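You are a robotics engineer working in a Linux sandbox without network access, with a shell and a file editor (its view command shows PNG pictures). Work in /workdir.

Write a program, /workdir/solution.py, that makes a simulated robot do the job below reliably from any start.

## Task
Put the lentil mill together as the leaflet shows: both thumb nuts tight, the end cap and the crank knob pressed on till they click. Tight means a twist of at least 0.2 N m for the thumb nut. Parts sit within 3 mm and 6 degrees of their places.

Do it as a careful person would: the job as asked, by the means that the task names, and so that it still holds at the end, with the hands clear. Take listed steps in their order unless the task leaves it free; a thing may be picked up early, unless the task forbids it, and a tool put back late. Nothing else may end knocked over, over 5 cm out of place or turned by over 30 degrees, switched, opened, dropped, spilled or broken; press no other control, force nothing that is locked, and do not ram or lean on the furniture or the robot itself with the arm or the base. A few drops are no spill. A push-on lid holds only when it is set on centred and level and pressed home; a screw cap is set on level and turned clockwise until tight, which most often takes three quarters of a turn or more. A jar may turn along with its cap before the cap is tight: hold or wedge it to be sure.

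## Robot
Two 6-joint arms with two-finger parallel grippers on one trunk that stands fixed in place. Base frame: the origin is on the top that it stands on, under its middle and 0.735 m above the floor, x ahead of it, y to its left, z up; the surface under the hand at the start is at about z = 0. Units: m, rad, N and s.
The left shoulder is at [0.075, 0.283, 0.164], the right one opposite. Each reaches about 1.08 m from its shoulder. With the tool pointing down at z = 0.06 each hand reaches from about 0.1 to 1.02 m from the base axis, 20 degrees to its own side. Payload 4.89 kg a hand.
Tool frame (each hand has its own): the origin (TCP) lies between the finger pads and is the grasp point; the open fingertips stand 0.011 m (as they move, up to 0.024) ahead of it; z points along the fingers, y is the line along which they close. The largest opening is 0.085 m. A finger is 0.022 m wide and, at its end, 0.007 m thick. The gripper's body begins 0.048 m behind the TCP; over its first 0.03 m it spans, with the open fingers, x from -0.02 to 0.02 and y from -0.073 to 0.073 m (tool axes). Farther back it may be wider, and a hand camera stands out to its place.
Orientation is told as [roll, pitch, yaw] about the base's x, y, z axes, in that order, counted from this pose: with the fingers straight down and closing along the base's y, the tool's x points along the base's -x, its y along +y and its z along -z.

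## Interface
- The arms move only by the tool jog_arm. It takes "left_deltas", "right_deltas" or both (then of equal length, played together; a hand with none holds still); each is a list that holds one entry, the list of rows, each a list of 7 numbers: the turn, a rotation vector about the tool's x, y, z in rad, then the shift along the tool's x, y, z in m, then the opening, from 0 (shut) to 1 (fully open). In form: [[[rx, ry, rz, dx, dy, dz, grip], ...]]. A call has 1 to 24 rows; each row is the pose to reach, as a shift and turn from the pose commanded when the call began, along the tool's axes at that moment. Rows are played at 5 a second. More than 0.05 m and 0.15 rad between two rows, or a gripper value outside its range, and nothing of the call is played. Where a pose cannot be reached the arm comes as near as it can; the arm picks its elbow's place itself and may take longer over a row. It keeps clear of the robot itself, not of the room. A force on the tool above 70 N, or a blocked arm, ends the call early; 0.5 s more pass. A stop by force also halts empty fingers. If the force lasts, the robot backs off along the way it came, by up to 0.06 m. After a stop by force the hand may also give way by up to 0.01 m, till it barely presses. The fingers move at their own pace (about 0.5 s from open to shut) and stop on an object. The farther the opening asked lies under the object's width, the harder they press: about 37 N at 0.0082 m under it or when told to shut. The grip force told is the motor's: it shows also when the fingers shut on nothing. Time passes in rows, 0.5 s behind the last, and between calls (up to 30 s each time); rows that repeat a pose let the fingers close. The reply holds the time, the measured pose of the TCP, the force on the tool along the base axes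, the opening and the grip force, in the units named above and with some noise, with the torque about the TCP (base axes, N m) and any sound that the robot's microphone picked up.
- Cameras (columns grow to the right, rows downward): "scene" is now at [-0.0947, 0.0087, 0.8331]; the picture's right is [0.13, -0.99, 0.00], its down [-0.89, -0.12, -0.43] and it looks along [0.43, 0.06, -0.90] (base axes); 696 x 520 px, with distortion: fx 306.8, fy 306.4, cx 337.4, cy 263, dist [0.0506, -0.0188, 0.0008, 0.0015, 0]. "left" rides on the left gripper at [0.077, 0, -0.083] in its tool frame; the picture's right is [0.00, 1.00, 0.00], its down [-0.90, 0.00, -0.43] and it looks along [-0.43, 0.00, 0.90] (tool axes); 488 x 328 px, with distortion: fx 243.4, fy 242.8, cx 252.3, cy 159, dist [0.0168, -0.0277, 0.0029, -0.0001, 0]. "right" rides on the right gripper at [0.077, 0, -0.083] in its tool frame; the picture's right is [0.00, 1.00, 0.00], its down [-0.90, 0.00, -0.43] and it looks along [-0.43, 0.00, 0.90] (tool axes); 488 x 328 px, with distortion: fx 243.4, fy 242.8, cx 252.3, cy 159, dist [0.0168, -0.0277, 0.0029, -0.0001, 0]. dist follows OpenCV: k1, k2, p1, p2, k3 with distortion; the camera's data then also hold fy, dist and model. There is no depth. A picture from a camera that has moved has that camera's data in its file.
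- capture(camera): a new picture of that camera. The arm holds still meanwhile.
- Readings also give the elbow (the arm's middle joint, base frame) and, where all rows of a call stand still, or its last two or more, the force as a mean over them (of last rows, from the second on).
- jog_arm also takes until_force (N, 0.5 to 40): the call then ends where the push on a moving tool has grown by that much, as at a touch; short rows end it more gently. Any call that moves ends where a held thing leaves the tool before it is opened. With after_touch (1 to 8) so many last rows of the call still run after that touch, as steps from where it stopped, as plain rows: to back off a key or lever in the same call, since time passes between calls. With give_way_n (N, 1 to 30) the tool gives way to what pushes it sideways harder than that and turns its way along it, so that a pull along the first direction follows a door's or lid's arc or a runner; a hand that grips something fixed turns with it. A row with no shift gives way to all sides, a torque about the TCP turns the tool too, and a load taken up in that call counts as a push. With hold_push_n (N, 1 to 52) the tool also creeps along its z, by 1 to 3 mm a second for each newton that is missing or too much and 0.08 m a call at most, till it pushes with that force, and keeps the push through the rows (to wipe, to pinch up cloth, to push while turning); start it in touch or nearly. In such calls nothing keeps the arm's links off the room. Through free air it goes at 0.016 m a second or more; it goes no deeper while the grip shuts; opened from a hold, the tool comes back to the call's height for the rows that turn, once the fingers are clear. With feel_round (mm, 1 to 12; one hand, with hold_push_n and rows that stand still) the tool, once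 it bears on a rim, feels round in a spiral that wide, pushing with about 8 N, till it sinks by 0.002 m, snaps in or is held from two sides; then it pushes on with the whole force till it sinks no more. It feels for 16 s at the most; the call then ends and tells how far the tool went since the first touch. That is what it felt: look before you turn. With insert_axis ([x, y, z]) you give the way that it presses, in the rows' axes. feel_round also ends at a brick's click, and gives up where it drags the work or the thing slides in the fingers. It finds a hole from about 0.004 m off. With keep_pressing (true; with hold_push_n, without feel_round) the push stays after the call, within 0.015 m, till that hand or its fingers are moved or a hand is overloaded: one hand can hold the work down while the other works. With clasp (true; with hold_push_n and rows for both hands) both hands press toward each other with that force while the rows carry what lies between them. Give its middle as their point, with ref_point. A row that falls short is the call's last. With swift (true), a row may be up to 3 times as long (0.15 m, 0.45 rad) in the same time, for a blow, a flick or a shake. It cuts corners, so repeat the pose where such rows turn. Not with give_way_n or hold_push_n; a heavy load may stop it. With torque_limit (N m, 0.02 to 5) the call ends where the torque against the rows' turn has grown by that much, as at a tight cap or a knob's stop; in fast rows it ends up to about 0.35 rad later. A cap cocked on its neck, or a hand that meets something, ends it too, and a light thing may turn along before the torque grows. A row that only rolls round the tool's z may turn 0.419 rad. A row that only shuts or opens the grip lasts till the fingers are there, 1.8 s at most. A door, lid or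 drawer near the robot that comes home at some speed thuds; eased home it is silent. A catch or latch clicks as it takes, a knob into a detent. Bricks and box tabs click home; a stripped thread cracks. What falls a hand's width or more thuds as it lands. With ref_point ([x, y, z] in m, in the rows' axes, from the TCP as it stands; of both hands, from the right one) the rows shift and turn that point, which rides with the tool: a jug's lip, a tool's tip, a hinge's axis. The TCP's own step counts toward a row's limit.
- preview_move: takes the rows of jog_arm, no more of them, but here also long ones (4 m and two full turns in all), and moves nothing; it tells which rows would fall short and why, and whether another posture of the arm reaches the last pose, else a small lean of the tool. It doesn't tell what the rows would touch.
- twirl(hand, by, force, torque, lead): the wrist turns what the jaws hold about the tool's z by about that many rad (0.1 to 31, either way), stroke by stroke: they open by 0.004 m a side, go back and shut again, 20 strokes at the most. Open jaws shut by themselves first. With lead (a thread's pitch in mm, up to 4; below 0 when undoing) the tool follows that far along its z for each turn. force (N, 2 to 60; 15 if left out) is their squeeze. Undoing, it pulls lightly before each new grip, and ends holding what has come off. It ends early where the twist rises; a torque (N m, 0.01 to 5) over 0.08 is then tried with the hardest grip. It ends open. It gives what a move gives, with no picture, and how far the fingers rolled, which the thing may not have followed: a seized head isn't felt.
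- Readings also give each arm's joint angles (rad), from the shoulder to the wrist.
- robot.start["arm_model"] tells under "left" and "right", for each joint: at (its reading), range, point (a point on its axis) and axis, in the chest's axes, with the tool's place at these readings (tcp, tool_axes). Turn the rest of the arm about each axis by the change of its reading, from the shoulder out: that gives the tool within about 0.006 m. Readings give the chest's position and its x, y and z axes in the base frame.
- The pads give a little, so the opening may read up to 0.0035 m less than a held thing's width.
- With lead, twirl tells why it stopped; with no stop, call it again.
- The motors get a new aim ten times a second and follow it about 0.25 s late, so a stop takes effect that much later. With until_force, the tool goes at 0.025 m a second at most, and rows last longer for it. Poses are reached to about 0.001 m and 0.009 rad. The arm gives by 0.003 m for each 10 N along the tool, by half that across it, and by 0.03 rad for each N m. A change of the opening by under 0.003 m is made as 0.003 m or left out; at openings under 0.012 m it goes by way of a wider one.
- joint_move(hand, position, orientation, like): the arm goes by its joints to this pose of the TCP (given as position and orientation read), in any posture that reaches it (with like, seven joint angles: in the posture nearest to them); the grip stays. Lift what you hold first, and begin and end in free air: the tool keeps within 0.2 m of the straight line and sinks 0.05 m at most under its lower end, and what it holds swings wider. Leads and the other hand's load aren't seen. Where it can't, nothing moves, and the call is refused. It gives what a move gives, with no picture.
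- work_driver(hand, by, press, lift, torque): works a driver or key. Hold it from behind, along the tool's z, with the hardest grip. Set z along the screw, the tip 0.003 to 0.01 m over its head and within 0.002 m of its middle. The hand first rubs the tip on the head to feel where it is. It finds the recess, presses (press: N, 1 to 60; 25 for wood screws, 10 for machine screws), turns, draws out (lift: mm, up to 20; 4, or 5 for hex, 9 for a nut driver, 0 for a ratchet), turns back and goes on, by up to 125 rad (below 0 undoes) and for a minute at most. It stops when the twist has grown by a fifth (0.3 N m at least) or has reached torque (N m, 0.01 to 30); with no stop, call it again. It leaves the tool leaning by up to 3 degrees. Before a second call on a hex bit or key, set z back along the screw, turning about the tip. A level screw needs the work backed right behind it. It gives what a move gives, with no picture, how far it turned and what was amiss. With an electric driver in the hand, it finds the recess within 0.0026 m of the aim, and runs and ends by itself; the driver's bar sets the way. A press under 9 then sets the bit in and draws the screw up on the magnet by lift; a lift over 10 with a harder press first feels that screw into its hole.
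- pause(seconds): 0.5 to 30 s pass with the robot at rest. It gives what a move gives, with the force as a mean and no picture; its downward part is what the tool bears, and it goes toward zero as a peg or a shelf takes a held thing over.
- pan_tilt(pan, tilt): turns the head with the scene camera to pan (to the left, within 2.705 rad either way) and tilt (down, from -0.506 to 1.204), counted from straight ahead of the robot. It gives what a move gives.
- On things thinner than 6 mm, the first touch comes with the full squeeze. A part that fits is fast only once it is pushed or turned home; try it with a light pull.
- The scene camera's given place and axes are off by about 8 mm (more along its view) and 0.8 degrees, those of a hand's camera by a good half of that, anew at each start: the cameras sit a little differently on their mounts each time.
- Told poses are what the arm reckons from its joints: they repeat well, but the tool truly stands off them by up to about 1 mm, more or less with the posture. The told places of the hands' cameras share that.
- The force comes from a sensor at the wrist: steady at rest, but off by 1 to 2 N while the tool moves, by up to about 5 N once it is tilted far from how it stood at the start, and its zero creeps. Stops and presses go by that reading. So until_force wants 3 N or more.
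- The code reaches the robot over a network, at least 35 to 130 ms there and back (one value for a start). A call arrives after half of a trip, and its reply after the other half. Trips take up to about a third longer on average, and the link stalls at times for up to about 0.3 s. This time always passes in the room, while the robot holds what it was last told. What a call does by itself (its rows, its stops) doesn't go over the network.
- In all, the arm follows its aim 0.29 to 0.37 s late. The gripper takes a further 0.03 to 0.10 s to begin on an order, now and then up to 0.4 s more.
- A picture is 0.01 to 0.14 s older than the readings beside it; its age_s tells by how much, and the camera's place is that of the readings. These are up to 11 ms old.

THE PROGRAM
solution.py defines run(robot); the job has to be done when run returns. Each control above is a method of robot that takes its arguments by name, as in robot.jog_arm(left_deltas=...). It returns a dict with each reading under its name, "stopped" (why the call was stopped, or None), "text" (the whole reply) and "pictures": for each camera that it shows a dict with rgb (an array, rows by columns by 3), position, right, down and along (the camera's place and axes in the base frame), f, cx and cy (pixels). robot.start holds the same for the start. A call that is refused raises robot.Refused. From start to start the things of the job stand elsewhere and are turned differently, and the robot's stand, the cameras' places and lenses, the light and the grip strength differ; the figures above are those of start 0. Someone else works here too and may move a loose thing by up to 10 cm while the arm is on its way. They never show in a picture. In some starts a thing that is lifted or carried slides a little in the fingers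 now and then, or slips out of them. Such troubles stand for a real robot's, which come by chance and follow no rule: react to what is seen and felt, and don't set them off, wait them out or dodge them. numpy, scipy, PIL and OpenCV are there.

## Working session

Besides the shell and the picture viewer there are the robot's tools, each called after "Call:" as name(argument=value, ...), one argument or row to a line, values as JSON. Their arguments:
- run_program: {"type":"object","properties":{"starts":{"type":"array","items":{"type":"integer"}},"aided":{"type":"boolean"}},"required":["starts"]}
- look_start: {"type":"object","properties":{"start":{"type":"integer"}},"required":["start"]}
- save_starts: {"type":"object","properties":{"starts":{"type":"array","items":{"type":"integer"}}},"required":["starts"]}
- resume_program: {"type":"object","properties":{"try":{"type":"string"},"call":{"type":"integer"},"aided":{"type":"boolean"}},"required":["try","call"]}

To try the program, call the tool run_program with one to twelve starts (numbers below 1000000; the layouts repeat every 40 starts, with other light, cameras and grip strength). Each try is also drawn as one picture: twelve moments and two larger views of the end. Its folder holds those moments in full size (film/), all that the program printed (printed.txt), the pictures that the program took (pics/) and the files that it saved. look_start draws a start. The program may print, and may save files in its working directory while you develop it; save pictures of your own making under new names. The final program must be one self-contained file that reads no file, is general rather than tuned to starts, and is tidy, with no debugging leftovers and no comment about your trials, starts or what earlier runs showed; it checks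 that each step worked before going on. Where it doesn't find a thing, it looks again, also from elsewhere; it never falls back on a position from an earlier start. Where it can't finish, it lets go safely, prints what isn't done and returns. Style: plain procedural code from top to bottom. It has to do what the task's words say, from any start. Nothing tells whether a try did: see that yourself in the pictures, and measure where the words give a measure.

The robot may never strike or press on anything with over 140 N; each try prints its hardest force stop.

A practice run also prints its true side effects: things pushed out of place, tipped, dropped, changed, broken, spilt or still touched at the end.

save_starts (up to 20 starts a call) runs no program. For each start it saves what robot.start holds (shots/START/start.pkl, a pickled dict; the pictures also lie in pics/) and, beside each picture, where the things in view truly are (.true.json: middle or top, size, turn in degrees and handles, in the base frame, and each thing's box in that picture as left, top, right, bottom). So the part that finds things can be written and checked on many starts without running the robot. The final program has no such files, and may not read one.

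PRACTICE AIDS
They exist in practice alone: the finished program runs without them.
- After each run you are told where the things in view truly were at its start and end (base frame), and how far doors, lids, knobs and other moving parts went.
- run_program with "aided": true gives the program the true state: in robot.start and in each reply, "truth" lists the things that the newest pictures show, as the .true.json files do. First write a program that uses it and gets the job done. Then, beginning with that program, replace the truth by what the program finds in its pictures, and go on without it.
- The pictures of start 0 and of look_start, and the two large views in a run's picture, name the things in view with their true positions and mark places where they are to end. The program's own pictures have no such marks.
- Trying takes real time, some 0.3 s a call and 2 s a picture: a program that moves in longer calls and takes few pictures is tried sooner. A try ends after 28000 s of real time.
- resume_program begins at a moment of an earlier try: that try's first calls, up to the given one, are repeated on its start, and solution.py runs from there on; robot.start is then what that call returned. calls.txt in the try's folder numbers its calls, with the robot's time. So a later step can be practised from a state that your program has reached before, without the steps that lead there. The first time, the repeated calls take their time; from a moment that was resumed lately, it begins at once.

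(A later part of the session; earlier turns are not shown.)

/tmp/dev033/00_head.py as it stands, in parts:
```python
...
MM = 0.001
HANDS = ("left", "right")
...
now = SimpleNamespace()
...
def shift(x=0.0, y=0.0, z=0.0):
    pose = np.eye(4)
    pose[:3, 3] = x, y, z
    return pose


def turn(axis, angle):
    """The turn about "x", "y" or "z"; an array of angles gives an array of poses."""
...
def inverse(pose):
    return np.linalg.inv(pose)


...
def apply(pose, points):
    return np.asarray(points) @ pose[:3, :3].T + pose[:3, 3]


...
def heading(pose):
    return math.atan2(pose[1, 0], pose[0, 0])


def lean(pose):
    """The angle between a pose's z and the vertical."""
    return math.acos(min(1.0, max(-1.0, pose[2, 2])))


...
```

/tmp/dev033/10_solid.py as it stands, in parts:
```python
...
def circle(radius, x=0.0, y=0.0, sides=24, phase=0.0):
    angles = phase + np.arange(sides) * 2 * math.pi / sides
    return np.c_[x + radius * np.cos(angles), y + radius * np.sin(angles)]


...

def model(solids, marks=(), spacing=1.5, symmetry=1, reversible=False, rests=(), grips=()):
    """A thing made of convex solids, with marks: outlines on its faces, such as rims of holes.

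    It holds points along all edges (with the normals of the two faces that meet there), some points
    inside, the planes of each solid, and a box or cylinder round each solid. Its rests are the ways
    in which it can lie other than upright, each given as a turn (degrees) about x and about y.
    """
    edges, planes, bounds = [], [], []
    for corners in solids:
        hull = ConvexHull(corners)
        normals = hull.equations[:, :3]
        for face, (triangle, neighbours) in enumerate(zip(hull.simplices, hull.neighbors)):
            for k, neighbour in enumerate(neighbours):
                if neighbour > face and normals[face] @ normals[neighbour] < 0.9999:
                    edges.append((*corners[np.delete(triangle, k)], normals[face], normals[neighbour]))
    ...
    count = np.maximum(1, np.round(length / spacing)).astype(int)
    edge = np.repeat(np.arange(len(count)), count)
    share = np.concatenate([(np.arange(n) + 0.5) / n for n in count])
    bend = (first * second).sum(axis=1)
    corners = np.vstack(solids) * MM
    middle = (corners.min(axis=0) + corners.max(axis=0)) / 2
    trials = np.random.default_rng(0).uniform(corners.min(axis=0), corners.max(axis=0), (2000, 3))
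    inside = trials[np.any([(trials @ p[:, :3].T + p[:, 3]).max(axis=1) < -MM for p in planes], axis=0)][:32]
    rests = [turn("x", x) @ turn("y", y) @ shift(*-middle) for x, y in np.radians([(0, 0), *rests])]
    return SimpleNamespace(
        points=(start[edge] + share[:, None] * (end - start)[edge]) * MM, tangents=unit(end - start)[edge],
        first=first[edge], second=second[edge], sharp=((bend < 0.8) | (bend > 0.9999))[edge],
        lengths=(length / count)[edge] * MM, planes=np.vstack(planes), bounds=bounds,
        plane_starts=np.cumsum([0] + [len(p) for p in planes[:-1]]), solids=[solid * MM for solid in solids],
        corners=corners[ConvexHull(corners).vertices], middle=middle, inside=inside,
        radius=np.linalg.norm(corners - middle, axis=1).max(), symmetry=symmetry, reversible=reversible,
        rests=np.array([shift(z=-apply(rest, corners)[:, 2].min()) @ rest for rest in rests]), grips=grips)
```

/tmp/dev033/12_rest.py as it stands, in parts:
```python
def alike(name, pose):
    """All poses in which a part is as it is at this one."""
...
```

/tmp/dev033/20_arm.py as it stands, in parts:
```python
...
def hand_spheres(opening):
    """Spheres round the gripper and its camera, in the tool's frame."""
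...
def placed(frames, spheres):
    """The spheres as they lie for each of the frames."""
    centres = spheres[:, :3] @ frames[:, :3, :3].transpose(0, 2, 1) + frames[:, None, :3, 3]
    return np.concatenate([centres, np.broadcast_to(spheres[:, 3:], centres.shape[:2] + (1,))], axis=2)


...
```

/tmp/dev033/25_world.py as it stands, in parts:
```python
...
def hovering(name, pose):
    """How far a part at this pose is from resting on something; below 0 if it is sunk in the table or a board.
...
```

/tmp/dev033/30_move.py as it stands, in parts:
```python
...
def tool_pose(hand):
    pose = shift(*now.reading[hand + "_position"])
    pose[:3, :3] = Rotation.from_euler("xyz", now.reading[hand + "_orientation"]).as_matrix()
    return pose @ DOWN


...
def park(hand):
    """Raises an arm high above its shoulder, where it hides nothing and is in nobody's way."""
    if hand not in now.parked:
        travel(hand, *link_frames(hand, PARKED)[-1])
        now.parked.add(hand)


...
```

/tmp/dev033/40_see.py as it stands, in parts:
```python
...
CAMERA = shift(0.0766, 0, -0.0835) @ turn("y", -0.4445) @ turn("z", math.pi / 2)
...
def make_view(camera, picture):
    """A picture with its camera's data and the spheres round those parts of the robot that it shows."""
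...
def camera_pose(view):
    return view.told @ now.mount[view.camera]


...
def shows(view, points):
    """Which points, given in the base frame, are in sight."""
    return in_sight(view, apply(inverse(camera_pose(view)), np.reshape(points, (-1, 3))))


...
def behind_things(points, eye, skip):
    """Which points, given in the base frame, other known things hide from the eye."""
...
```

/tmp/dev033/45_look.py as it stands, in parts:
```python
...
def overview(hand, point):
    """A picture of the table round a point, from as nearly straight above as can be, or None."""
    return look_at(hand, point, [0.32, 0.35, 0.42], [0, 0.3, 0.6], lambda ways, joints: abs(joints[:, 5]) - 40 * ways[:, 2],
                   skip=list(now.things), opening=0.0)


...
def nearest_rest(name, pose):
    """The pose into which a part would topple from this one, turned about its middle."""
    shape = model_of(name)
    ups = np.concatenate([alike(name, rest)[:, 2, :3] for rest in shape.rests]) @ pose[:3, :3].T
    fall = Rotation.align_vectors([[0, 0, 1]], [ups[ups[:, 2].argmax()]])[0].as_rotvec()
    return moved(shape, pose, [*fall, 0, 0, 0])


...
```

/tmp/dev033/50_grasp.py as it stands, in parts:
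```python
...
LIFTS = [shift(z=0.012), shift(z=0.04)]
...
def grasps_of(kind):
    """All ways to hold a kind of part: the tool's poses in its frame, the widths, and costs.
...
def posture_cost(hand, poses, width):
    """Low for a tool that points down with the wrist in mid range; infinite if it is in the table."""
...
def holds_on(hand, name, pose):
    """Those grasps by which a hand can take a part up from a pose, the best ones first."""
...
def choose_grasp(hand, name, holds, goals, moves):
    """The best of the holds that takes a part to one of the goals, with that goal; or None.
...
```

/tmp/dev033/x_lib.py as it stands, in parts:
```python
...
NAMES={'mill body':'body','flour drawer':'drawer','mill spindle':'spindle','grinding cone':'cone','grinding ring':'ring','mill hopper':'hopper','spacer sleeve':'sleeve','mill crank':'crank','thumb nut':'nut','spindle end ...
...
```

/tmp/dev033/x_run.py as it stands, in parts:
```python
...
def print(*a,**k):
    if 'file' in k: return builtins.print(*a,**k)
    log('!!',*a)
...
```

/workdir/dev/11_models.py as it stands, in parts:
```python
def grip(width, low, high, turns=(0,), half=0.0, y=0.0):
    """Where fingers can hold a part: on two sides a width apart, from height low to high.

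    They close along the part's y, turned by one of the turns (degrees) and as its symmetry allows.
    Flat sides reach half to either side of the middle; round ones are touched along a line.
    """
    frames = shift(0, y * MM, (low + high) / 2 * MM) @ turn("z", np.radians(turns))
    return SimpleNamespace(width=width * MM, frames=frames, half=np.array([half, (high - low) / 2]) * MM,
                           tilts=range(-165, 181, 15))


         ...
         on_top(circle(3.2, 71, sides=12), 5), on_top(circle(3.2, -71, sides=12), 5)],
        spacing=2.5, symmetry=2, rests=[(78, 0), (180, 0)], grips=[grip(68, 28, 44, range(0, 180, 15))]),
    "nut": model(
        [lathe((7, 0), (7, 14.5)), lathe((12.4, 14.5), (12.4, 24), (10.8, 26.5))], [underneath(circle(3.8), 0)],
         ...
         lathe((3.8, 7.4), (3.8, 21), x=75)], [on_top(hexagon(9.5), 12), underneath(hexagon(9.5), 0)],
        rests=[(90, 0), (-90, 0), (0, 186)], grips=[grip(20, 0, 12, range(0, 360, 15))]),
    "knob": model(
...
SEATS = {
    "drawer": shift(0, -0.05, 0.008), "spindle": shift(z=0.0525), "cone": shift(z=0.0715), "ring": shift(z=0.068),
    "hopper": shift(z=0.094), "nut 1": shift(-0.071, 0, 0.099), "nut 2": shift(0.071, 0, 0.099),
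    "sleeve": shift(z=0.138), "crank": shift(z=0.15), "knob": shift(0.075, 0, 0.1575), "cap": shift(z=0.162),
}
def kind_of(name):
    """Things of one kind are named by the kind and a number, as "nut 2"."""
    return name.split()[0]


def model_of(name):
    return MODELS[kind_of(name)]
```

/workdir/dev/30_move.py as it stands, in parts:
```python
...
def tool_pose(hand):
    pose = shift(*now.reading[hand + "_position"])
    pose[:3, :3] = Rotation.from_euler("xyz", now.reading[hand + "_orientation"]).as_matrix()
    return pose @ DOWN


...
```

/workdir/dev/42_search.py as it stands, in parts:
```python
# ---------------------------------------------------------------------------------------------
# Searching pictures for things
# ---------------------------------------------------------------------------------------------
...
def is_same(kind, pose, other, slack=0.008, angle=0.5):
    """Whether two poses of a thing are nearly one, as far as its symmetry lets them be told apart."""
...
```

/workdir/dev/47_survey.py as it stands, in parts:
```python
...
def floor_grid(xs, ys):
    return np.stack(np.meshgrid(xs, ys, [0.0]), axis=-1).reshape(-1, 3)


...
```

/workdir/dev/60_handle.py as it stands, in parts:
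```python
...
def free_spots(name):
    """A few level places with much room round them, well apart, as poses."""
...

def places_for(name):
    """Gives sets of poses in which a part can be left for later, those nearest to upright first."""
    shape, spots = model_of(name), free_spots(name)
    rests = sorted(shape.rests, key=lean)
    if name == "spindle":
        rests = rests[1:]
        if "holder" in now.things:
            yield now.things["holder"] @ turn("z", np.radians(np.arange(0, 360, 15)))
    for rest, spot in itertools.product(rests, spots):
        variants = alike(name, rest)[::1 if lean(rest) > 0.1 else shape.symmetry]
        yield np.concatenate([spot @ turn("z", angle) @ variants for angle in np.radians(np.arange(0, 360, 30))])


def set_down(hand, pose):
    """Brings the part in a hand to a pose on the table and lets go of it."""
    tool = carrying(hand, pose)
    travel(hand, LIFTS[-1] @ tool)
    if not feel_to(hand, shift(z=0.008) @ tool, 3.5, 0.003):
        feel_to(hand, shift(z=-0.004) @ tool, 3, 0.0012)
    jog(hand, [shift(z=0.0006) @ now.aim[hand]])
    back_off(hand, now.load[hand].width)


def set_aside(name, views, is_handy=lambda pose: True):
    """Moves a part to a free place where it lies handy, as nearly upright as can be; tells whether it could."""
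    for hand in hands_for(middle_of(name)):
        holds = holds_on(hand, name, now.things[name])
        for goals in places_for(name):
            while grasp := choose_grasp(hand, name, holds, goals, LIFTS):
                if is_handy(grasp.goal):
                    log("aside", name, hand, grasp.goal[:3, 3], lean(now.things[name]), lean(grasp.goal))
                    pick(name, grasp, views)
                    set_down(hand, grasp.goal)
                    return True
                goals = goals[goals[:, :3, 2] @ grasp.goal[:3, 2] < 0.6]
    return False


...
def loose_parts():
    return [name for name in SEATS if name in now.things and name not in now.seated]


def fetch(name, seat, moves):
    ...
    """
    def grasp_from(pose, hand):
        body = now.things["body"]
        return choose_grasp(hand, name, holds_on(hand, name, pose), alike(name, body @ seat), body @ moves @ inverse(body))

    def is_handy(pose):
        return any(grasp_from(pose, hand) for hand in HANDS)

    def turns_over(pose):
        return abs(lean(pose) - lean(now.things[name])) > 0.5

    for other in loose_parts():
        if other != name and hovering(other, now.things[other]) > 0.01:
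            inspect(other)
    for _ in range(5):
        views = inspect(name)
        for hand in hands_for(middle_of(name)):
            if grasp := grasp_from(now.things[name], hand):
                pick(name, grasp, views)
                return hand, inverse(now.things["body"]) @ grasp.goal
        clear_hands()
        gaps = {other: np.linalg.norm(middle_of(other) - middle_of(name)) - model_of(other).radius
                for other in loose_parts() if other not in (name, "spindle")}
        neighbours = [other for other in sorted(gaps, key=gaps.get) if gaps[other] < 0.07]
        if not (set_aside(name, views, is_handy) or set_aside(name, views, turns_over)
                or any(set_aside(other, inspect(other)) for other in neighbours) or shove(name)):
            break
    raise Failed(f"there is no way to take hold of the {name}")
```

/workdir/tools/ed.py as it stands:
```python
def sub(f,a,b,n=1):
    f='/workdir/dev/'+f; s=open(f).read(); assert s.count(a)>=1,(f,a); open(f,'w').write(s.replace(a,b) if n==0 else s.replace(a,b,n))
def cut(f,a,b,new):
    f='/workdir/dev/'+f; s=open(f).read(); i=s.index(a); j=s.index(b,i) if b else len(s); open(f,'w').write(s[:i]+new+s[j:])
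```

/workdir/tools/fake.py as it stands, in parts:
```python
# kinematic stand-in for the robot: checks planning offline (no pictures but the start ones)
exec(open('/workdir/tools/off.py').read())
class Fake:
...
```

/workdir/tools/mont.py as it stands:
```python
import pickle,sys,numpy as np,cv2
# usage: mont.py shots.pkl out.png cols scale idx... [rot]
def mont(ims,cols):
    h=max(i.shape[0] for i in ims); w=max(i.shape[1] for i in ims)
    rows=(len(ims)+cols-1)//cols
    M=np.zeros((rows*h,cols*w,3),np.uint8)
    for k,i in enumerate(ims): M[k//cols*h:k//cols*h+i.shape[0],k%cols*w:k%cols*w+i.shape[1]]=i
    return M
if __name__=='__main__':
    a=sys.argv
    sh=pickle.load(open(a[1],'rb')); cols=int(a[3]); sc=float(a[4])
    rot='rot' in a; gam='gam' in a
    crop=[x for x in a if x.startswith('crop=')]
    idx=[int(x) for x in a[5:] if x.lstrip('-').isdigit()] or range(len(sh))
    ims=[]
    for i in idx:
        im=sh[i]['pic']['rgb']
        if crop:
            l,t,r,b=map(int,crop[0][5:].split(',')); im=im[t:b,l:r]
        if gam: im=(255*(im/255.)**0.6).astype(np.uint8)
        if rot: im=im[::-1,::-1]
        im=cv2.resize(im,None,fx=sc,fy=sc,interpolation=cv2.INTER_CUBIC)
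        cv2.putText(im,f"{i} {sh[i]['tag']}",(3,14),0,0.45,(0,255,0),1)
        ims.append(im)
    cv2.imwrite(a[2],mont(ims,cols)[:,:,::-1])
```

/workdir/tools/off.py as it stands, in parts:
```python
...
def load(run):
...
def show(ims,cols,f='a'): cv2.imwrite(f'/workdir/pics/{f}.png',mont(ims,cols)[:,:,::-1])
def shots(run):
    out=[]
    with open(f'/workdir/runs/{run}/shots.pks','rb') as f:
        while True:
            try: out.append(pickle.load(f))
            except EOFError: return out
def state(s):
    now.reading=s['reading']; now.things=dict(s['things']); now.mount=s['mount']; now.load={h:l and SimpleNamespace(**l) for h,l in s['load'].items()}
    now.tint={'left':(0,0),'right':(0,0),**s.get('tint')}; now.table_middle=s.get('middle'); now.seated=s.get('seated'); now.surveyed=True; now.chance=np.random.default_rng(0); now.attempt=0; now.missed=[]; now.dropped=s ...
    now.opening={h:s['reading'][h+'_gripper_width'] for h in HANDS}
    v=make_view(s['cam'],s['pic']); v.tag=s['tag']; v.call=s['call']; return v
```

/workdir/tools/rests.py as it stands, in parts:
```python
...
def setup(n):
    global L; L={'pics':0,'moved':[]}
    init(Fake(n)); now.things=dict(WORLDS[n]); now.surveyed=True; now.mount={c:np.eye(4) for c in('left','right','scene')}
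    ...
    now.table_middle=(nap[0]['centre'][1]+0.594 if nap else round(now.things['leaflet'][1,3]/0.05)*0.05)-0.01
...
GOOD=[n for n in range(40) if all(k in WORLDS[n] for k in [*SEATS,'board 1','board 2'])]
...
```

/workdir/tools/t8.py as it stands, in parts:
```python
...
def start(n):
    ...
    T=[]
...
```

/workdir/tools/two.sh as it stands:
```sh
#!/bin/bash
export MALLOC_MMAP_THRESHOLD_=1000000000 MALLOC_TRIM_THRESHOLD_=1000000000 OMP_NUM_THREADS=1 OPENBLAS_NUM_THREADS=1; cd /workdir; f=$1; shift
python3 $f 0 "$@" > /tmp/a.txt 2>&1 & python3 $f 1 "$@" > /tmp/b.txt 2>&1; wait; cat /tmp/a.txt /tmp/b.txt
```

```bash
cd /workdir; cat > /tmp/h.py <<'E'
import sys; sys.argv=sys.argv[:1]
exec(open('/workdir/tools/rests.py').read())
setup(22); name='hopper'; now.things.pop(name)
for o in list(now.things):
    if o in SEATS: now.things.pop(o)
T,W,C=grasps_of('hopper')
tz=np.degrees(np.arccos(-T[:,2,2])).round(); 
for t in np.unique(tz): print(t,(tz==t).sum(), end='; ')
print()
for yaw in (0,0.8,1.57):
    P=shift(0.35,-0.3,0.01)@turn('z',yaw)@model_of(name).rests[2]; now.things[name]=P
    print(yaw,hovering(name,P),[len(holds_on(h,name,P)[0]) for h in HANDS], np.isfinite(posture_cost('right',P@T,0.068)).sum())
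E
python3 /tmp/h.py 2>&1 | tail -8; time timeout 500 tools/two.sh tools/rests.py "range(3)" crank knob cap 2>&1 | grep -v Gimbal | cut -c1-170
```

```text
0.0 480; 15.0 960; 30.0 912; 45.0 912; 60.0 792; 75.0 792; 90.0 709; 105.0 194; 120.0 28; 135.0 6; 150.0 42; 165.0 170; 180.0 116; 
0 8.673617379884035e-18 [244, 187] 158
0.8 1.734723475976807e-18 [250, 250] 319
1.57 1.734723475976807e-18 [219, 250] 334
crank rest 1 w 32 [ 0.37 -0.36] S S S S S FAIL there is no way to take hold of the crank 9s
crank rest 1 w 1 [ 0.28 -0.28] S S S S S FAIL there is no way to take hold of the crank 4s
crank rest 2 w 8 [ 0.41 -0.29] S [kno r 89>0] S S S FAIL there is no way to take hold of the crank 6s
crank rest 3 w 15 [ 0.15 -0.19] [kno r 79>79] S S S S FAIL there is no way to take hold of the crank 23s
crank rest 3 w 39 [ 0.29 -0.5 ] [kno r 79>0] S S S S FAIL there is no way to take hold of the crank 75s
knob rest 1 w 35 [0.28 0.  ] ok 3s
knob rest 2 w 20 [ 0.31 -0.22] ok 2s
knob rest 2 w 16 [0.4 0. ] ok 3s
knob rest 3 w 32 [ 0.26 -0.41] [kno r 180>79] ok 7s
cap rest 1 w 3 [ 0.36 -0.35] ok 3s
cap rest 1 w 37 [ 0.26 -0.25] ok 4s
cap rest 2 w 37 [ 0.16 -0.18] [cap r 135>90] ok 8s
  stopped = record(now.robot.jog_arm(**deltas(hand, steps), **options))["stopped"]
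cap rest 3 w 28 [ 0.22 -0.3 ] [cap r 180>90] ok 11s
cap rest 3 w 23 [0.38 0.06] [cap r 180>90] ok 10s
crank rest 1 w 3 [ 0.35 -0.37] S S S S S FAIL there is no way to take hold of the crank 9s
crank rest 2 w 21 [0.27 0.05] S S S S S FAIL there is no way to take hold of the crank 2s
crank rest 2 w 16 [0.3  0.05] S S S S S FAIL there is no way to take hold of the crank 3s
crank rest 3 w 39 [ 0.29 -0.43] S S S S S FAIL there is no way to take hold of the crank 155s
knob rest 1 w 8 [ 0.34 -0.29] ok 3s
knob rest 1 w 14 [ 0.18 -0.14] ok 2s
knob rest 2 w 21 [0.31 0.03] FAIL there is no clear way for the right arm 2s
knob rest 3 w 32 [ 0.29 -0.33] [kno r 180>79] ok 7s
knob rest 3 w 16 [ 0.23 -0.01] [kno r 180>79] ok 9s
cap rest 1 w 37 [ 0.22 -0.14] ok 3s
  stopped = record(now.robot.jog_arm(**deltas(hand, steps), **options))["stopped"]
cap rest 2 w 9 [ 0.26 -0.52] [cap r 135>90] ok 5s
cap rest 2 w 22 [ 0.28 -0.26] [cap r 135>90] ok 9s
cap rest 3 w 18 [ 0.21 -0.22] [cap r 180>90] ok 10s
real	3m41.516s
user	6m26.776s
sys	0m0.420s
```

```bash
cd /workdir; cat > /tmp/e.py <<'E'
exec(open('/workdir/tools/ed.py').read())
sub('10_solid.py','''def model(solids, marks=(), spacing=1.5, symmetry=1, reversible=False, rests=(), grips=()):''','''def model(solids, marks=(), spacing=1.5, symmetry=1, reversible=False, rests=(), leans=(), grips=()):''')
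sub('10_solid.py','''    in which it can lie other than upright, each given as a turn (degrees) about x and about y.
''','''    in which it can lie other than upright, each given as a turn (degrees) about x and about y;
    from its leans, given likewise, it topples upright.
''')
sub('10_solid.py','''    rests = [turn("x", x) @ turn("y", y) @ shift(*-middle) for x, y in np.radians([(0, 0), *rests])]
''','''    stances = [turn("x", x) @ turn("y", y) @ shift(*-middle) for x, y in np.radians([(0, 0), *rests, *leans])]
    stances = np.array([shift(z=-apply(stance, corners)[:, 2].min()) @ stance for stance in stances])
''')
sub('10_solid.py','''        rests=np.array([shift(z=-apply(rest, corners)[:, 2].min()) @ rest for rest in rests]), grips=grips)''','''        rests=stances[:1 + len(rests)], stances=stances, grips=grips)''')
sub('11_models.py','''def grip(width, low, high, turns=(0,), half=0.0, y=0.0):''','''def grip(width, low, high, turns=(0,), half=0.0, x=0.0, y=0.0):''')
sub('11_models.py','''shift(0, y * MM, (low + high) / 2 * MM)''','''shift(x * MM, y * MM, (low + high) / 2 * MM)''')
sub('11_models.py','''        rests=[(90, 0), (-90, 0), (0, 186)], grips=[grip(20, 0, 12, range(0, 360, 15))]),''','''        rests=[(90, 0), (-90, 0), (0, 186)], leans=[(0, 45), (0, 60)],
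        grips=[grip(20, 0, 12, range(0, 360, 15)), grip(7.6, 9, 21, (90, 270), x=75)]),''')
cut('60_handle.py','def places_for(name):','def set_down(hand, pose):','''def places_for(name, most_lean=math.inf, count=6):
    """Gives sets of poses in which a part can be left for later, those nearest to upright first."""
    shape, spots = model_of(name), free_spots(name)[:count]
    stances = [stance for stance in sorted(shape.stances, key=lean) if lean(stance) < most_lean]
    if name == "spindle":
        stances = stances[1:]
        if "holder" in now.things:
            yield now.things["holder"] @ turn("z", np.radians(np.arange(0, 360, 15)))
    for stance, spot in itertools.product(stances, spots):
        variants = alike(name, stance)[::1 if lean(stance) > 0.1 else shape.symmetry]
        yield np.concatenate([spot @ turn("z", angle) @ variants for angle in np.radians(np.arange(0, 360, 30))])


''')
sub('60_handle.py','''def set_aside(name, views, is_handy=lambda pose: True):''','''def set_aside(name, views, is_handy=lambda pose: True, **limits):''')
sub('60_handle.py','''        for goals in places_for(name):
            while grasp''','''        for goals in places_for(name, **limits):
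            while grasp''')
sub('60_handle.py','''                goals = goals[goals[:, :3, 2] @ grasp.goal[:3, 2] < 0.6]
''','''                goals = goals[[not is_same(kind_of(name), goal, grasp.goal, 0.1, 0.9) for goal in goals]]
''')
cut('60_handle.py','    def grasp_from(pose, hand):','    for other in loose_parts():','''    def grasp_from(pose, hand):
        body, holds = now.things["body"], holds_on(hand, name, pose)
        firm = [column[holds[1] > 0.008] for column in holds]
        return choose_grasp(hand, name, firm, alike(name, body @ seat), body @ moves @ inverse(body))

    def is_handy(pose):
        return any(grasp_from(pose, hand) for hand in HANDS)

    def can_be_raised(pose):
        holds = {hand: holds_on(hand, name, pose) for hand in HANDS}
        return any(choose_grasp(hand, name, holds[hand], goals, LIFTS)
                   for goals in places_for(name, lean(pose) - 0.3, 1) for hand in HANDS)

''')
sub('60_handle.py','''        if not (set_aside(name, views, is_handy) or set_aside(name, views, turns_over)
                or any''','''        if not (set_aside(name, views, is_handy) or set_aside(name, views, most_lean=lean(now.things[name]) - 0.3)
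                or set_aside(name, views, can_be_raised, count=3)
                or any''')
E
python3 /tmp/e.py; cat tools/plan.py; time timeout 560 tools/two.sh tools/rests.py "range(2)" crank hopper 2>&1 | grep -v Gimbal | cut -c1-170
```

```text
# whole job with a kinematic robot and perfect perception
exec(open('/workdir/tools/fake.py').read())
from truth import layout
def world(n):
    T=layout(n)
    for run in glob.glob(f'/workdir/runs/0*_start{n}'):
        if run[14:17] in('009','010','024','025'):
            S=shots(run[14:]) if os.path.exists(run+'/shots.pks') else pickle.load(open(run+'/shots.pkl','rb')) if os.path.exists(run+'/shots.pkl') else []
            T+=[t for s in S[:15] for t in s.get('truth') or [] if 'size' in t]
    W={}; rng=np.random.default_rng(n); U=[]
    for t in sorted(T,key=lambda t:('board' not in t['name'],-t['centre'][1])):
        if any(u['name']==t['name'] and np.linalg.norm(np.subtract(u['centre'],t['centre']))<0.02 for u in U): continue
        U.append(t); k=NAMES[t['name']]; name=k if k not in('nut','board') else k+(' 2' if k+' 1' in W else ' 1'); c=np.array(t['centre']); yaw=np.radians(t['yaw']); d=rng.uniform(0,6.28)
        if k=='board': c[2]=0.005
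        if 3<t['tilt']<60:
            e=[(np.abs(apply(inverse(W[b]),c))[:2]-[.135,.15],W[b]) for b in W if 'board' in b]
            if e:
                o,B=min(e,key=lambda e:abs(e[0].max())); a=o.argmax(); v=B[:3,a]*np.sign(apply(inverse(B),c)[a]); d=math.atan2(v[1],v[0])
        W[name]=shift(*c)@turn('z',d)@turn('y',np.radians(t['tilt']))@turn('z',yaw-d)@shift(*-MODELS[k].middle)
    if 'spindle' not in W and 'board 1' in W: W['spindle']=W['board 1']@shift(.08,0,.01)
    W['holder']=shift(*W['spindle'][:2,3],0.01)
    return W
if os.path.exists('/workdir/tools/worlds.pkl'): WORLDS=pickle.load(open('/workdir/tools/worlds.pkl','rb'))
else: WORLDS={n:world(n) for n in range(40)}; pickle.dump(WORLDS,open('/workdir/tools/worlds.pkl','wb'))
def take_view(c): L['pics']+=1; return SimpleNamespace(told=tool_pose(c)@CAMERA,camera=c)
def best_fit(name,*a,**k):
    P=now.things[name]; low=apply(P,model_of(name).corners)[:,2].min()
    return shift(z=0.0034 if name in L['moved'] and (low<-0.002 or 0.005<low<0.008) else 0)@P,0.7
likeness=lambda *a:0.7; settled=lambda n,p,v:(p,0.7); refine=lambda n,p,*a,**k:(p,0.7); shows=lambda v,p:np.ones(1); is_empty=lambda h:False; close_in=lambda h,n,g,w:(go_straight(h,g),set_grip(h,0.0)); mill_seen=lambda v:now.things["body"]
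crank_seen=lambda v:(seat_of("crank"),.7); _is_at=is_at; is_at=lambda n,s,h=None: bool(h) and _is_at(n,s,h)
def log(*a):
    if a[0]=='aside': L['moved'].append(a[1]); print('[%s %s %d>%d]'%(a[1],a[2][0],math.degrees(a[4]),math.degrees(a[5])),end=' ')
    if a[0]=='pregrasp' and a[-1]>4.5: print('(%s %.1f)'%(a[1],a[-1]),end=' ')
_print=print
def job(n):
    global L; L={'pics':0,'moved':[]}; t0=time.time()
    init(Fake(n)); now.things=dict(WORLDS[n]); now.surveyed=True; now.mount={c:np.eye(4) for c in('left','right','scene')}
    nap=[t for m in os.listdir('/workdir/shots') if int(m)%40==n for f in glob.glob(f'/workdir/shots/{m}/pics/*.true.json') for t in json.load(open(f))['things'] if t['name']=='napkin']
    now.table_middle=(nap[0]['centre'][1]+0.594 if nap else round(now.things['leaflet'][1,3]/0.05)*0.05)-0.01
    print(n,end=': '); persist(clear_hands)
    for step in STEPS[1:]:
        name=step[1] if len(step)>1 else 'drawer' if 'drawer' in step[0].__name__ else 'knob'
        if name not in now.things or name in('knob','cap') and 'crank' not in now.things: print('-'+name,end=' '); continue
        if not persist(*step): print('FAILED',end=' '); break
    persist(clear_hands); print('%dp %.0f/%.0fs'%(L['pics'],now.robot.t,time.time()-t0),flush=True)
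import json
if len(sys.argv)>1:
    for n in ([int(a) for a in sys.argv[2:]] or list(range(40)))[int(sys.argv[1])::2]: job(n)
crank rest 1 w 32 [ 0.37 -0.36] [cra r 90>0] ok 11s
crank rest 2 w 21 [0.27 0.05] [cra r 90>0] ok 4s
crank rest 3 w 15 [ 0.15 -0.19] [kno r 79>79] S [cra l 174>59] ok 27s
hopper rest 1 w 17 [ 0.4  -0.37] ok 6s
hopper rest 2 w 22 [ 0.43 -0.06] S S S S S FAIL there is no way to take hold of the hopper 58s
crank rest 1 w 3 [ 0.35 -0.37] [cra r 90>0] ok 11s
crank rest 2 w 8 [ 0.41 -0.29] [cra r 90>90] [cra r 90>0] ok 17s
  stopped = record(now.robot.jog_arm(**deltas(hand, steps), **options))["stopped"]
crank rest 3 w 39 [ 0.29 -0.43] [cra r 174>59] ok 7s
hopper rest 1 w 30 [ 0.23 -0.12] ok 6s
hopper rest 2 w 9 [ 0.45 -0.23] [sle r 0>0] S S S S FAIL there is no way to take hold of the hopper 30s
real	1m47.325s
user	2m57.403s
sys	0m0.581s
```

```bash
cd /workdir; cat > /tmp/h.py <<'E'
import sys; sys.argv=sys.argv[:1]
exec(open('/workdir/tools/rests.py').read())
setup(22); name='hopper'; now.things.pop(name)
for o in list(now.things):
    if o in SEATS: now.things.pop(o)
T,W,C=grasps_of('hopper')
tz=np.degrees(np.arccos(-T[:,2,2])).round(); cl=np.degrees(np.arctan2(T[:,1,1],T[:,0,1])).round()%180
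for t in (105,120,135,150,165): print(t,[(c,((tz==t)&(cl==c)).sum()) for c in np.unique(cl[tz==t])])
P=shift(0.35,-0.3,0.01)@model_of(name).rests[2]; now.things[name]=P
for k in np.flatnonzero((tz>=105)&(tz<=135)&(cl==90)|(tz>=105)&(tz<=135)&(cl==0)):
    s=placed((P@T[k])[None],hand_spheres(0.082))[0]; print(tz[k],cl[k],(T[k][:3,3]*1000).round(),((s[:,2]-s[:,3]).min()*1000-10).round(1),end=' | ')
E
python3 /tmp/h.py 2>&1 | tail -8 | cut -c1-1500
```

```text
105 [(0.0, 62), (15.0, 36), (30.0, 20), (45.0, 10), (135.0, 10), (150.0, 20), (165.0, 36)]
120 [(0.0, 28)]
135 [(90.0, 6)]
150 [(75.0, 2), (90.0, 38), (105.0, 2)]
165 [(75.0, 48), (90.0, 74), (105.0, 48)]
135.0 90.0 [-11.   0.  20.] 7.6 | 135.0 90.0 [-8.  0. 18.] 10.0 | 135.0 90.0 [-7.  0. 19.] 9.0 | 120.0 0.0 [ -0. -17.  30.] -1.9 | 120.0 0.0 [ -0. -15.  27.] 1.2 | 120.0 0.0 [ -0. -15.  31.] -2.6 | 120.0 0.0 [ -0. -14.  28.] 0.4 | 120.0 0.0 [ -0. -16.  35.] -6.4 | 120.0 0.0 [ -0. -14.  32.] -3.4 | 120.0 0.0 [ -0. -12.  29.] -0.3 | 120.0 0.0 [ -0. -14.  36.] -7.1 | 120.0 0.0 [ -0. -13.  33.] -4.1 | 120.0 0.0 [ -0. -11.  30.] -1.1 | 120.0 0.0 [ -0. -13.  37.] -8.1 | 120.0 0.0 [ -0. -11.  34.] -5.1 | 120.0 0.0 [ -0. -10.  38.] -9.6 | 120.0 0.0 [-0. -7. 40.] -11.6 | 105.0 0.0 [ -0. -17.  32.] -24.2 | 105.0 0.0 [ -0. -16.  28.] -20.9 | 105.0 0.0 [ -0. -15.  25.] -17.5 | 105.0 0.0 [ -0. -17.  39.] -31.4 | 105.0 0.0 [ -0. -16.  35.] -28.0 | 105.0 0.0 [ -0. -15.  32.] -24.6 | 105.0 0.0 [ -0. -14.  29.] -21.2 | 105.0 0.0 [ -0. -13.  25.] -17.9 | 105.0 0.0 [ -0. -16.  39.] -31.8 | 105.0 0.0 [ -0. -15.  36.] -28.4 | 105.0 0.0 [ -0. -14.  32.] -25.0 | 105.0 0.0 [ -0. -13.  29.] -21.6 | 105.0 0.0 [ -0. -12.  26.] -18.3 | 105.0 0.0 [ -0. -14.  39.] -32.2 | 105.0 0.0 [ -0. -13.  36.] -28.8 | 105.0 0.0 [ -0. -12.  33.] -25.4 | 105.0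 0.0 [ -0. -11.  29.] -22.0 | 105.0 0.0 [ -0. -10.  26.] -18.6 | 105.0 0.0 [ -0. -12.  40.] -32.7 | 105.0 0.0 [ -0. -11.  37.] -29.3 | 105.0 0.0 [ -0. -10.  33.] -25.9 | 105.0 0.0 [-0. -9. 30.] -22.5 | 105.0 0.0 [-0. -9. 26.] -19.2 | 105.0 0.0 [-0. -9. 41.] -33.5 | 105.0 0.0 [-0. -8. 37.] -30.1 | 105.0 0.0 [-0. -7. 34.] -26.7 | 105.0 0.0 [-0. -7. 31.] -23.3 | 105.
```

```bash
cd /workdir; cat > /tmp/e.py <<'E'
exec(open('/workdir/tools/ed.py').read())
sub('11_models.py','''        spacing=2.5, symmetry=2, rests=[(78, 0), (180, 0)], grips=[grip(68, 28, 44, range(0, 180, 15))]),''','''        spacing=2.5, symmetry=2, rests=[(78, 0), (180, 0)],
        grips=[grip(68, 28, 44, range(0, 180, 15)), grip(68, 28, 37, [90])]),''')
E
python3 /tmp/e.py; time timeout 560 tools/two.sh tools/rests.py "range(4)" hopper drawer 2>&1 | grep -v "Gimbal\|stopped =" | cut -c1-170
```

```text
hopper rest 1 w 17 [ 0.4  -0.37] ok 8s
hopper rest 1 w 33 [ 0.29 -0.32] ok 3s
hopper rest 2 w 22 [ 0.43 -0.06] S S S S S FAIL there is no way to take hold of the hopper 61s
hopper rest 2 w 18 [ 0.41 -0.28] [cra r 0>0] S S [nut r 0>0] S FAIL there is no way to take hold of the hopper 93s
drawer rest 1 w 17 [0.34 0.29] [dra l 90>0] ok 9s
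drawer rest 1 w 33 [0.32 0.31] [dra l 90>0] ok 4s
drawer rest 2 w 22 [0.33 0.24] [sle r 0>0] [dra r 91>90] ok 18s
drawer rest 2 w 18 [0.44 0.06] [dra l 91>90] ok 7s
drawer rest 3 w 3 [0.39 0.32] [dra l 91>90] ok 5s
drawer rest 3 w 29 [0.22 0.18] [dra r 91>90] ok 19s
drawer rest 4 w 24 [0.54 0.52] [dra l 175>90] ok 5s
drawer rest 4 w 10 [0.25 0.21] [dra l 175>90] [dra l 90>90] ok 30s
hopper rest 1 w 30 [ 0.23 -0.12] ok 8s
hopper rest 1 w 32 [ 0.38 -0.4 ] ok 3s
hopper rest 2 w 9 [ 0.45 -0.23] [sle r 0>0] S S S S FAIL there is no way to take hold of the hopper 31s
hopper rest 2 w 39 [ 0.3 -0.4] [cra r 0>0] [nut r 0>0] S S S FAIL there is no way to take hold of the hopper 35s
drawer rest 1 w 30 [0.43 0.15] [con l 0>0] [nut r 0>0] S S S S FAIL there is no way to take hold of the drawer 35s
drawer rest 1 w 32 [0.38 0.16] [dra l 90>90] ok 7s
drawer rest 2 w 9 [0.25 0.22] [dra r 91>90] [dra r 90>0] ok 66s
drawer rest 2 w 39 [0.27 0.13] [dra r 91>90] [dra l 90>0] ok 52s
drawer rest 3 w 3 [0.42 0.36] [dra l 91>90] ok 4s
drawer rest 3 w 22 [0.35 0.27] [sle r 0>0] [dra r 91>90] ok 23s
drawer rest 4 w 39 [0.27 0.22] [dra l 175>90] [dra r 89>0] ok 98s
drawer rest 4 w 15 [0.34 0.31] [nut r 0>0] [dra l 175>90] [dra l 90>90] [dra l 90>0] ok 70s
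real	7m14.415s
user	11m29.328s
sys	0m0.786s
```

```bash
cd /workdir; cat > /tmp/h.py <<'E'
import sys; sys.argv=sys.argv[:1]
exec(open('/workdir/tools/rests.py').read())
setup(22); name='hopper'; now.things.pop(name)
for o in list(now.things):
    if o in SEATS: now.things.pop(o)
T,W,C=grasps_of('hopper')
tz=np.degrees(np.arccos(-T[:,2,2])).round(); cl=np.degrees(np.arctan2(T[:,1,1],T[:,0,1])).round()%180
P=shift(0.35,-0.3,0.01)@model_of(name).rests[2]; now.things[name]=P
Q=shift(0.35,-0.3,0.01)@model_of(name).rests[1]
def low(X): s=placed(X[None],hand_spheres(0.082))[0]; return ((s[:,2]-s[:,3]).min()*1000-10).round(1)
for k in np.flatnonzero((tz==120)):
    if low(P@T[k])>1: print(tz[k],cl[k],(T[k][:3,3]*1000).round(),T[k][:3,0],low(P@T[k]),[low(q@T[k]) for q in alike(name,Q)],C[k])
for yaw in range(0,180,30):
    P=shift(0.35,-0.3,0.01)@turn('z',np.radians(yaw))@model_of(name).rests[2]; now.things[name]=P
    for h in HANDS:
        H=holds_on(h,name,P); t=np.degrees(np.arccos(-H[0][:,2,2])).round(); print(yaw,h,(t==120).sum(),end=' | ')
E
python3 /tmp/h.py 2>&1 | tail -22 | cut -c1-600
```

```text
120.0 0.0 [ -0. -15.  27.] [ 0.    0.5  -0.87] 1.2 [-145.2, 31.6] 2.053543126890595
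0 left 0 | 0 right 0 | 30 left 0 | 30 right 0 | 60 left 0 | 60 right 0 | 90 left 0 | 90 right 0 | 120 left 0 | 120 right 0 | 150 left 0 | 150 right 0 | 
```

```bash
cd /workdir; cat > /tmp/e.py <<'E'
exec(open('/workdir/tools/ed.py').read())
sub('11_models.py','''rests=[(78, 0), (180, 0)],
        grips=[grip(68, 28, 44, range(0, 180, 15)), grip(68, 28, 37, [90])]),''','''rests=[(78, 0), (180, 0)], leans=[(110, 0), (117, 0)],
        grips=[grip(68, 28, 44, range(0, 180, 15)), grip(56, 0, 5, half=25)]),''')
sub('10_solid.py','it topples upright.','it topples into a more upright rest.')
sub('../tools/plan.py','''    P=now.things[name]; low=''','''    P=now.things[name]
    if min(abs(lean(P)-lean(r)) for r in model_of(name).rests)>0.3 and name in L['moved']: P=nearest_rest(name,P) if name=='hopper' else shift(*P[:2,3])@turn('z',heading(P)); P=min((shift(z=f-apply(P,model_of(name).corners)[:,2].min())@P for f in(0,.01)),key=lambda q:abs(hovering(name,q)))
    low=''')
E
python3 /tmp/e.py; time timeout 400 tools/two.sh tools/rests.py "range(4)" hopper 2>&1 | grep -v "Gimbal\|stopped =" | cut -c1-170
```

```text
hopper rest 1 w 17 [ 0.4  -0.37] ok 7s
hopper rest 1 w 33 [ 0.29 -0.32] ok 3s
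hopper rest 2 w 22 [ 0.43 -0.06] [hop l 180>117] ok 18s
hopper rest 2 w 18 [ 0.41 -0.28] [hop l 180>117] ok 17s
hopper rest 1 w 30 [ 0.23 -0.12] ok 7s
hopper rest 1 w 32 [ 0.38 -0.4 ] ok 3s
hopper rest 2 w 9 [ 0.45 -0.23] [hop l 180>117] ok 21s
hopper rest 2 w 39 [ 0.3 -0.4] [cra r 0>0] [nut r 0>0] S S S FAIL there is no way to take hold of the hopper 42s
real	1m14.591s
user	1m58.669s
sys	0m0.358s
```

```bash
cd /workdir; cat > /tmp/c.py <<'E'
exec(open('/workdir/tools/off.py').read())
ims=[]
for d in sorted(glob.glob('/workdir/runs/033*')):
    S=shots(d[14:]); S0=[s for s in S if s['tag'] in('survey','body') and s['cam']!='scene']
    k=next(i for i,s in enumerate(S) if 'board 1' in s['things']); V=[state(s) for s in S0 if s['call']<S[k]['call']]; state(S[k]); mid=now.table_middle
    xs,ys=np.arange(0,0.62,0.005),np.arange(-0.62,0.62,0.005); P=floor_grid(xs,ys+mid)+[0,0,0.02]
    n=sum(shows(v,P)&~behind_things(P,camera_pose(v)[:3,3],[t for t in now.things if t not in('body','leaflet')]) for v in V if v.tag=='survey').reshape(len(ys),-1)
    im=np.array([(0,0,0),(200,60,60),(200,200,80),(120,220,120),(220,255,220)],'u1')[np.minimum(n,4)].transpose(1,0,2)[::-1,::-1].copy()
    T={}
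    for s in S[:k+40]:
        for t in s['truth'] or []:
            if 'size' in t and NAMES[t['name']] not in('board','leaflet','body'): T.setdefault((t['name'],round(t['centre'][0]*0,2)),t)
    for t in T.values(): cv2.circle(im,(int((0.62-(t['centre'][1]-mid))/0.005),int((0.62-t['centre'][0])/0.005)),2,(0,0,255),-1)
    cv2.putText(im,'%s mid %.2f n%d'%(d[23:],mid,len(V)),(2,12),0,0.4,(255,0,255),1); ims.append(cv2.resize(im,None,fx=1.5,fy=1.5))
show(ims,3)
E
python3 /tmp/c.py
```

```text
(no output)
```

View /workdir/pics/a.png

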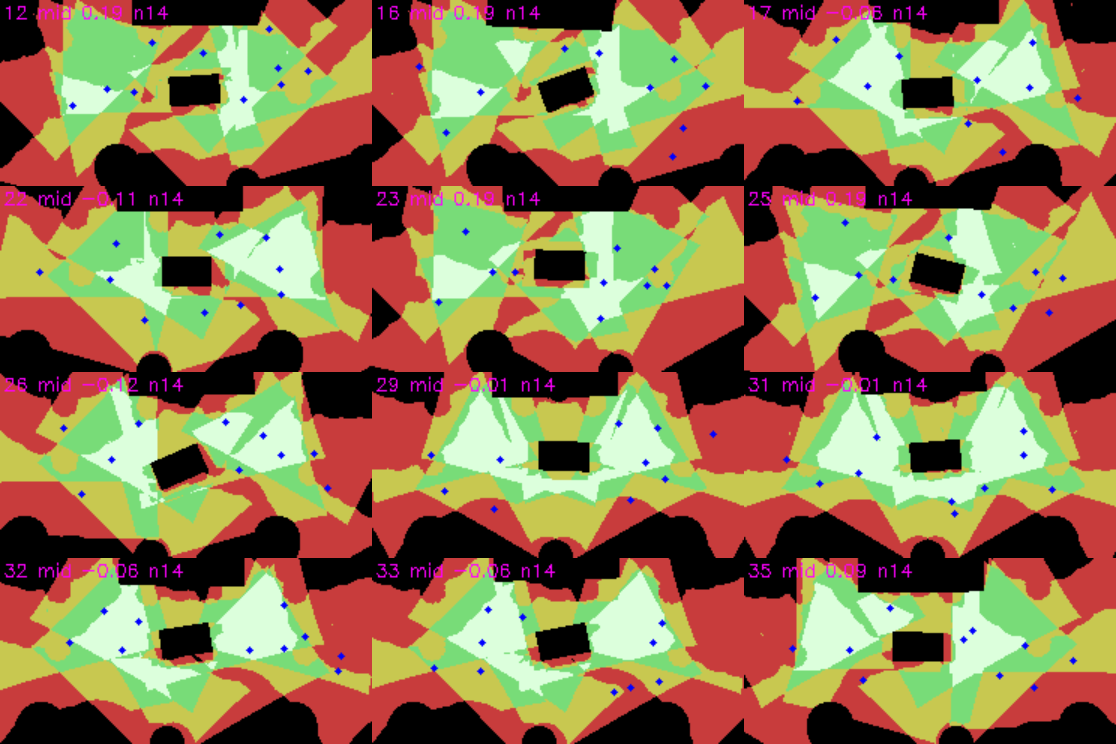

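```bash
cd /workdir; cat > /tmp/c2.py <<'E'
import sys; C_=sys.argv[1:]; sys.argv=sys.argv[:1]
exec(open('/workdir/tools/rests.py').read())
def take_view(c):
    p=dict(now.robot.start['pictures'][c]); T=tool_pose(c)@CAMERA
    for k,key in enumerate(("right","down","along","position")): p[key]=T[:3,k]
    now.reading[c+'_gripper_width']=now.opening[c]; return make_view(c,p)
PL=eval(C_[0]); ims=[]
pts=np.array([apply(P,model_of(k).middle)-[0,(json.load(open(f)) and 0) if 0 else 0,0] for n in GOOD for k,P in WORLDS[n].items() if k in SEATS])
for n in (12,26,29,35,17,3):
    m=n if n in GOOD else 22
    setup(m); now.surveyed=False; now.things={'body':now.things['body']}; mid=now.table_middle; V=[]; t0=now.robot.t
    for side,sign in(('right',-1),('left',1)):
        V+=[v for x,y in PL if (v:=overview(side,(x,mid+sign*y,0)))]; park(side)
    xs,ys=np.arange(0,0.62,0.005),np.arange(-0.62,0.62,0.005); P=floor_grid(xs,ys+mid)+[0,0,0.02]
    k=sum(shows(v,P)&(np.linalg.norm(P-v.told[:3,3],axis=1)<0.45) for v in V).reshape(len(ys),-1)
    im=np.array([(0,0,0),(200,60,60),(200,200,80),(120,220,120),(220,255,220)],'u1')[np.minimum(k,4)].transpose(1,0,2)[::-1,::-1].copy()
    for w in GOOD:
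        wm=round(WORLDS[w]['leaflet'][1,3]/0.05)*0.05
        if abs(wm-mid)<0.06:
            for kk,Q in WORLDS[w].items():
                if kk in SEATS: c=apply(Q,model_of(kk).middle); cv2.circle(im,(int((0.62-(c[1]-mid))/0.005),int((0.62-c[0])/0.005)),1,(0,0,255),-1)
    cv2.putText(im,'%d mid %.2f n%d %.0fs'%(m,mid,len(V),now.robot.t-t0),(2,12),0,0.4,(255,0,255),1); ims.append(cv2.resize(im,None,fx=1.5,fy=1.5))
show(ims,3,C_[1])
E
python3 /tmp/c2.py "((0.44,0.38),(0.25,0.38),(0.25,0.13),(0.44,0.13))" a 2>&1 | tail -3 & python3 /tmp/c2.py "((0.44,0.38),(0.25,0.4),(0.12,0.24),(0.25,0.13),(0.44,0.13))" b 2>&1 | tail -3; wait; python3 -c "
import cv2,numpy as np
cv2.imwrite('/workdir/pics/a.png',np.vstack([cv2.imread('/workdir/pics/%s.png'%k) for k in 'ab']))"
```

```text
    k=sum(shows(v,P)&(np.linalg.norm(P-v.told[:3,3],axis=1)<0.45) for v in V).reshape(len(ys),-1)
          ~~~~~~~~~~^^~~~~~~~~~~~~~~~~~~~~~~~~~~~~~~~~~~~~~~~~~~~
TypeError: ufunc 'bitwise_and' not supported for the input types, and the inputs could not be safely coerced to any supported types according to the casting rule ''safe''
    k=sum(shows(v,P)&(np.linalg.norm(P-v.told[:3,3],axis=1)<0.45) for v in V).reshape(len(ys),-1)
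          ~~~~~~~~~~^^~~~~~~~~~~~~~~~~~~~~~~~~~~~~~~~~~~~~~~~~~~~
TypeError: ufunc 'bitwise_and' not supported for the input types, and the inputs could not be safely coerced to any supported types according to the casting rule ''safe''Traceback (most recent call last):
  File "<string>", line 3, in <module>
    cv2.imwrite('/workdir/pics/a.png',np.vstack([cv2.imread('/workdir/pics/%s.png'%k) for k in 'ab']))
                                      ~~~~~~~~~^^^^^^^^^^^^^^^^^^^^^^^^^^^^^^^^^^^^^^^^^^^^^^^^^^^^^^
    return _nx.concatenate(arrs, 0, dtype=dtype, casting=casting)
           ~~~~~~~~~~~~~~~^^^^^^^^^^^^^^^^^^^^^^^^^^^^^^^^^^^^^^^
ValueError: all the input array dimensions except for the concatenation axis must match exactly, but along dimension 1, the array at index 0 has size 1116 and the array at index 1 has size 1756
```

View /workdir/pics/a.png

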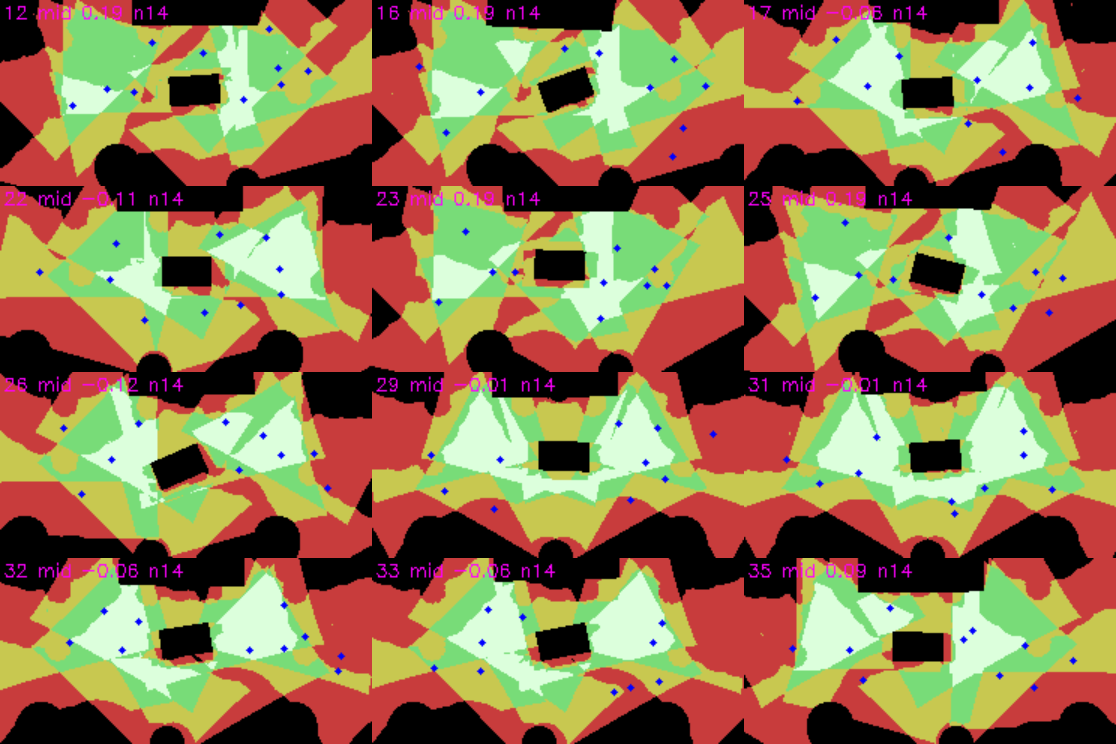

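```bash
cd /workdir; sed -i 's/^PL=eval/shows=lambda v,P: in_sight(v,apply(inverse(camera_pose(v)),P))\nPL=eval/' /tmp/c2.py; python3 /tmp/c2.py "((0.44,0.38),(0.25,0.38),(0.25,0.13),(0.44,0.13))" a 2>&1 | tail -3 & python3 /tmp/c2.py "((0.44,0.38),(0.25,0.4),(0.12,0.24),(0.25,0.13),(0.44,0.13))" b 2>&1 | tail -3; wait; python3 -c "
import cv2,numpy as np
cv2.imwrite('/workdir/pics/a.png',np.vstack([cv2.imread('/workdir/pics/%s.png'%k) for k in 'ab']))"
```

```text
(no output)
```

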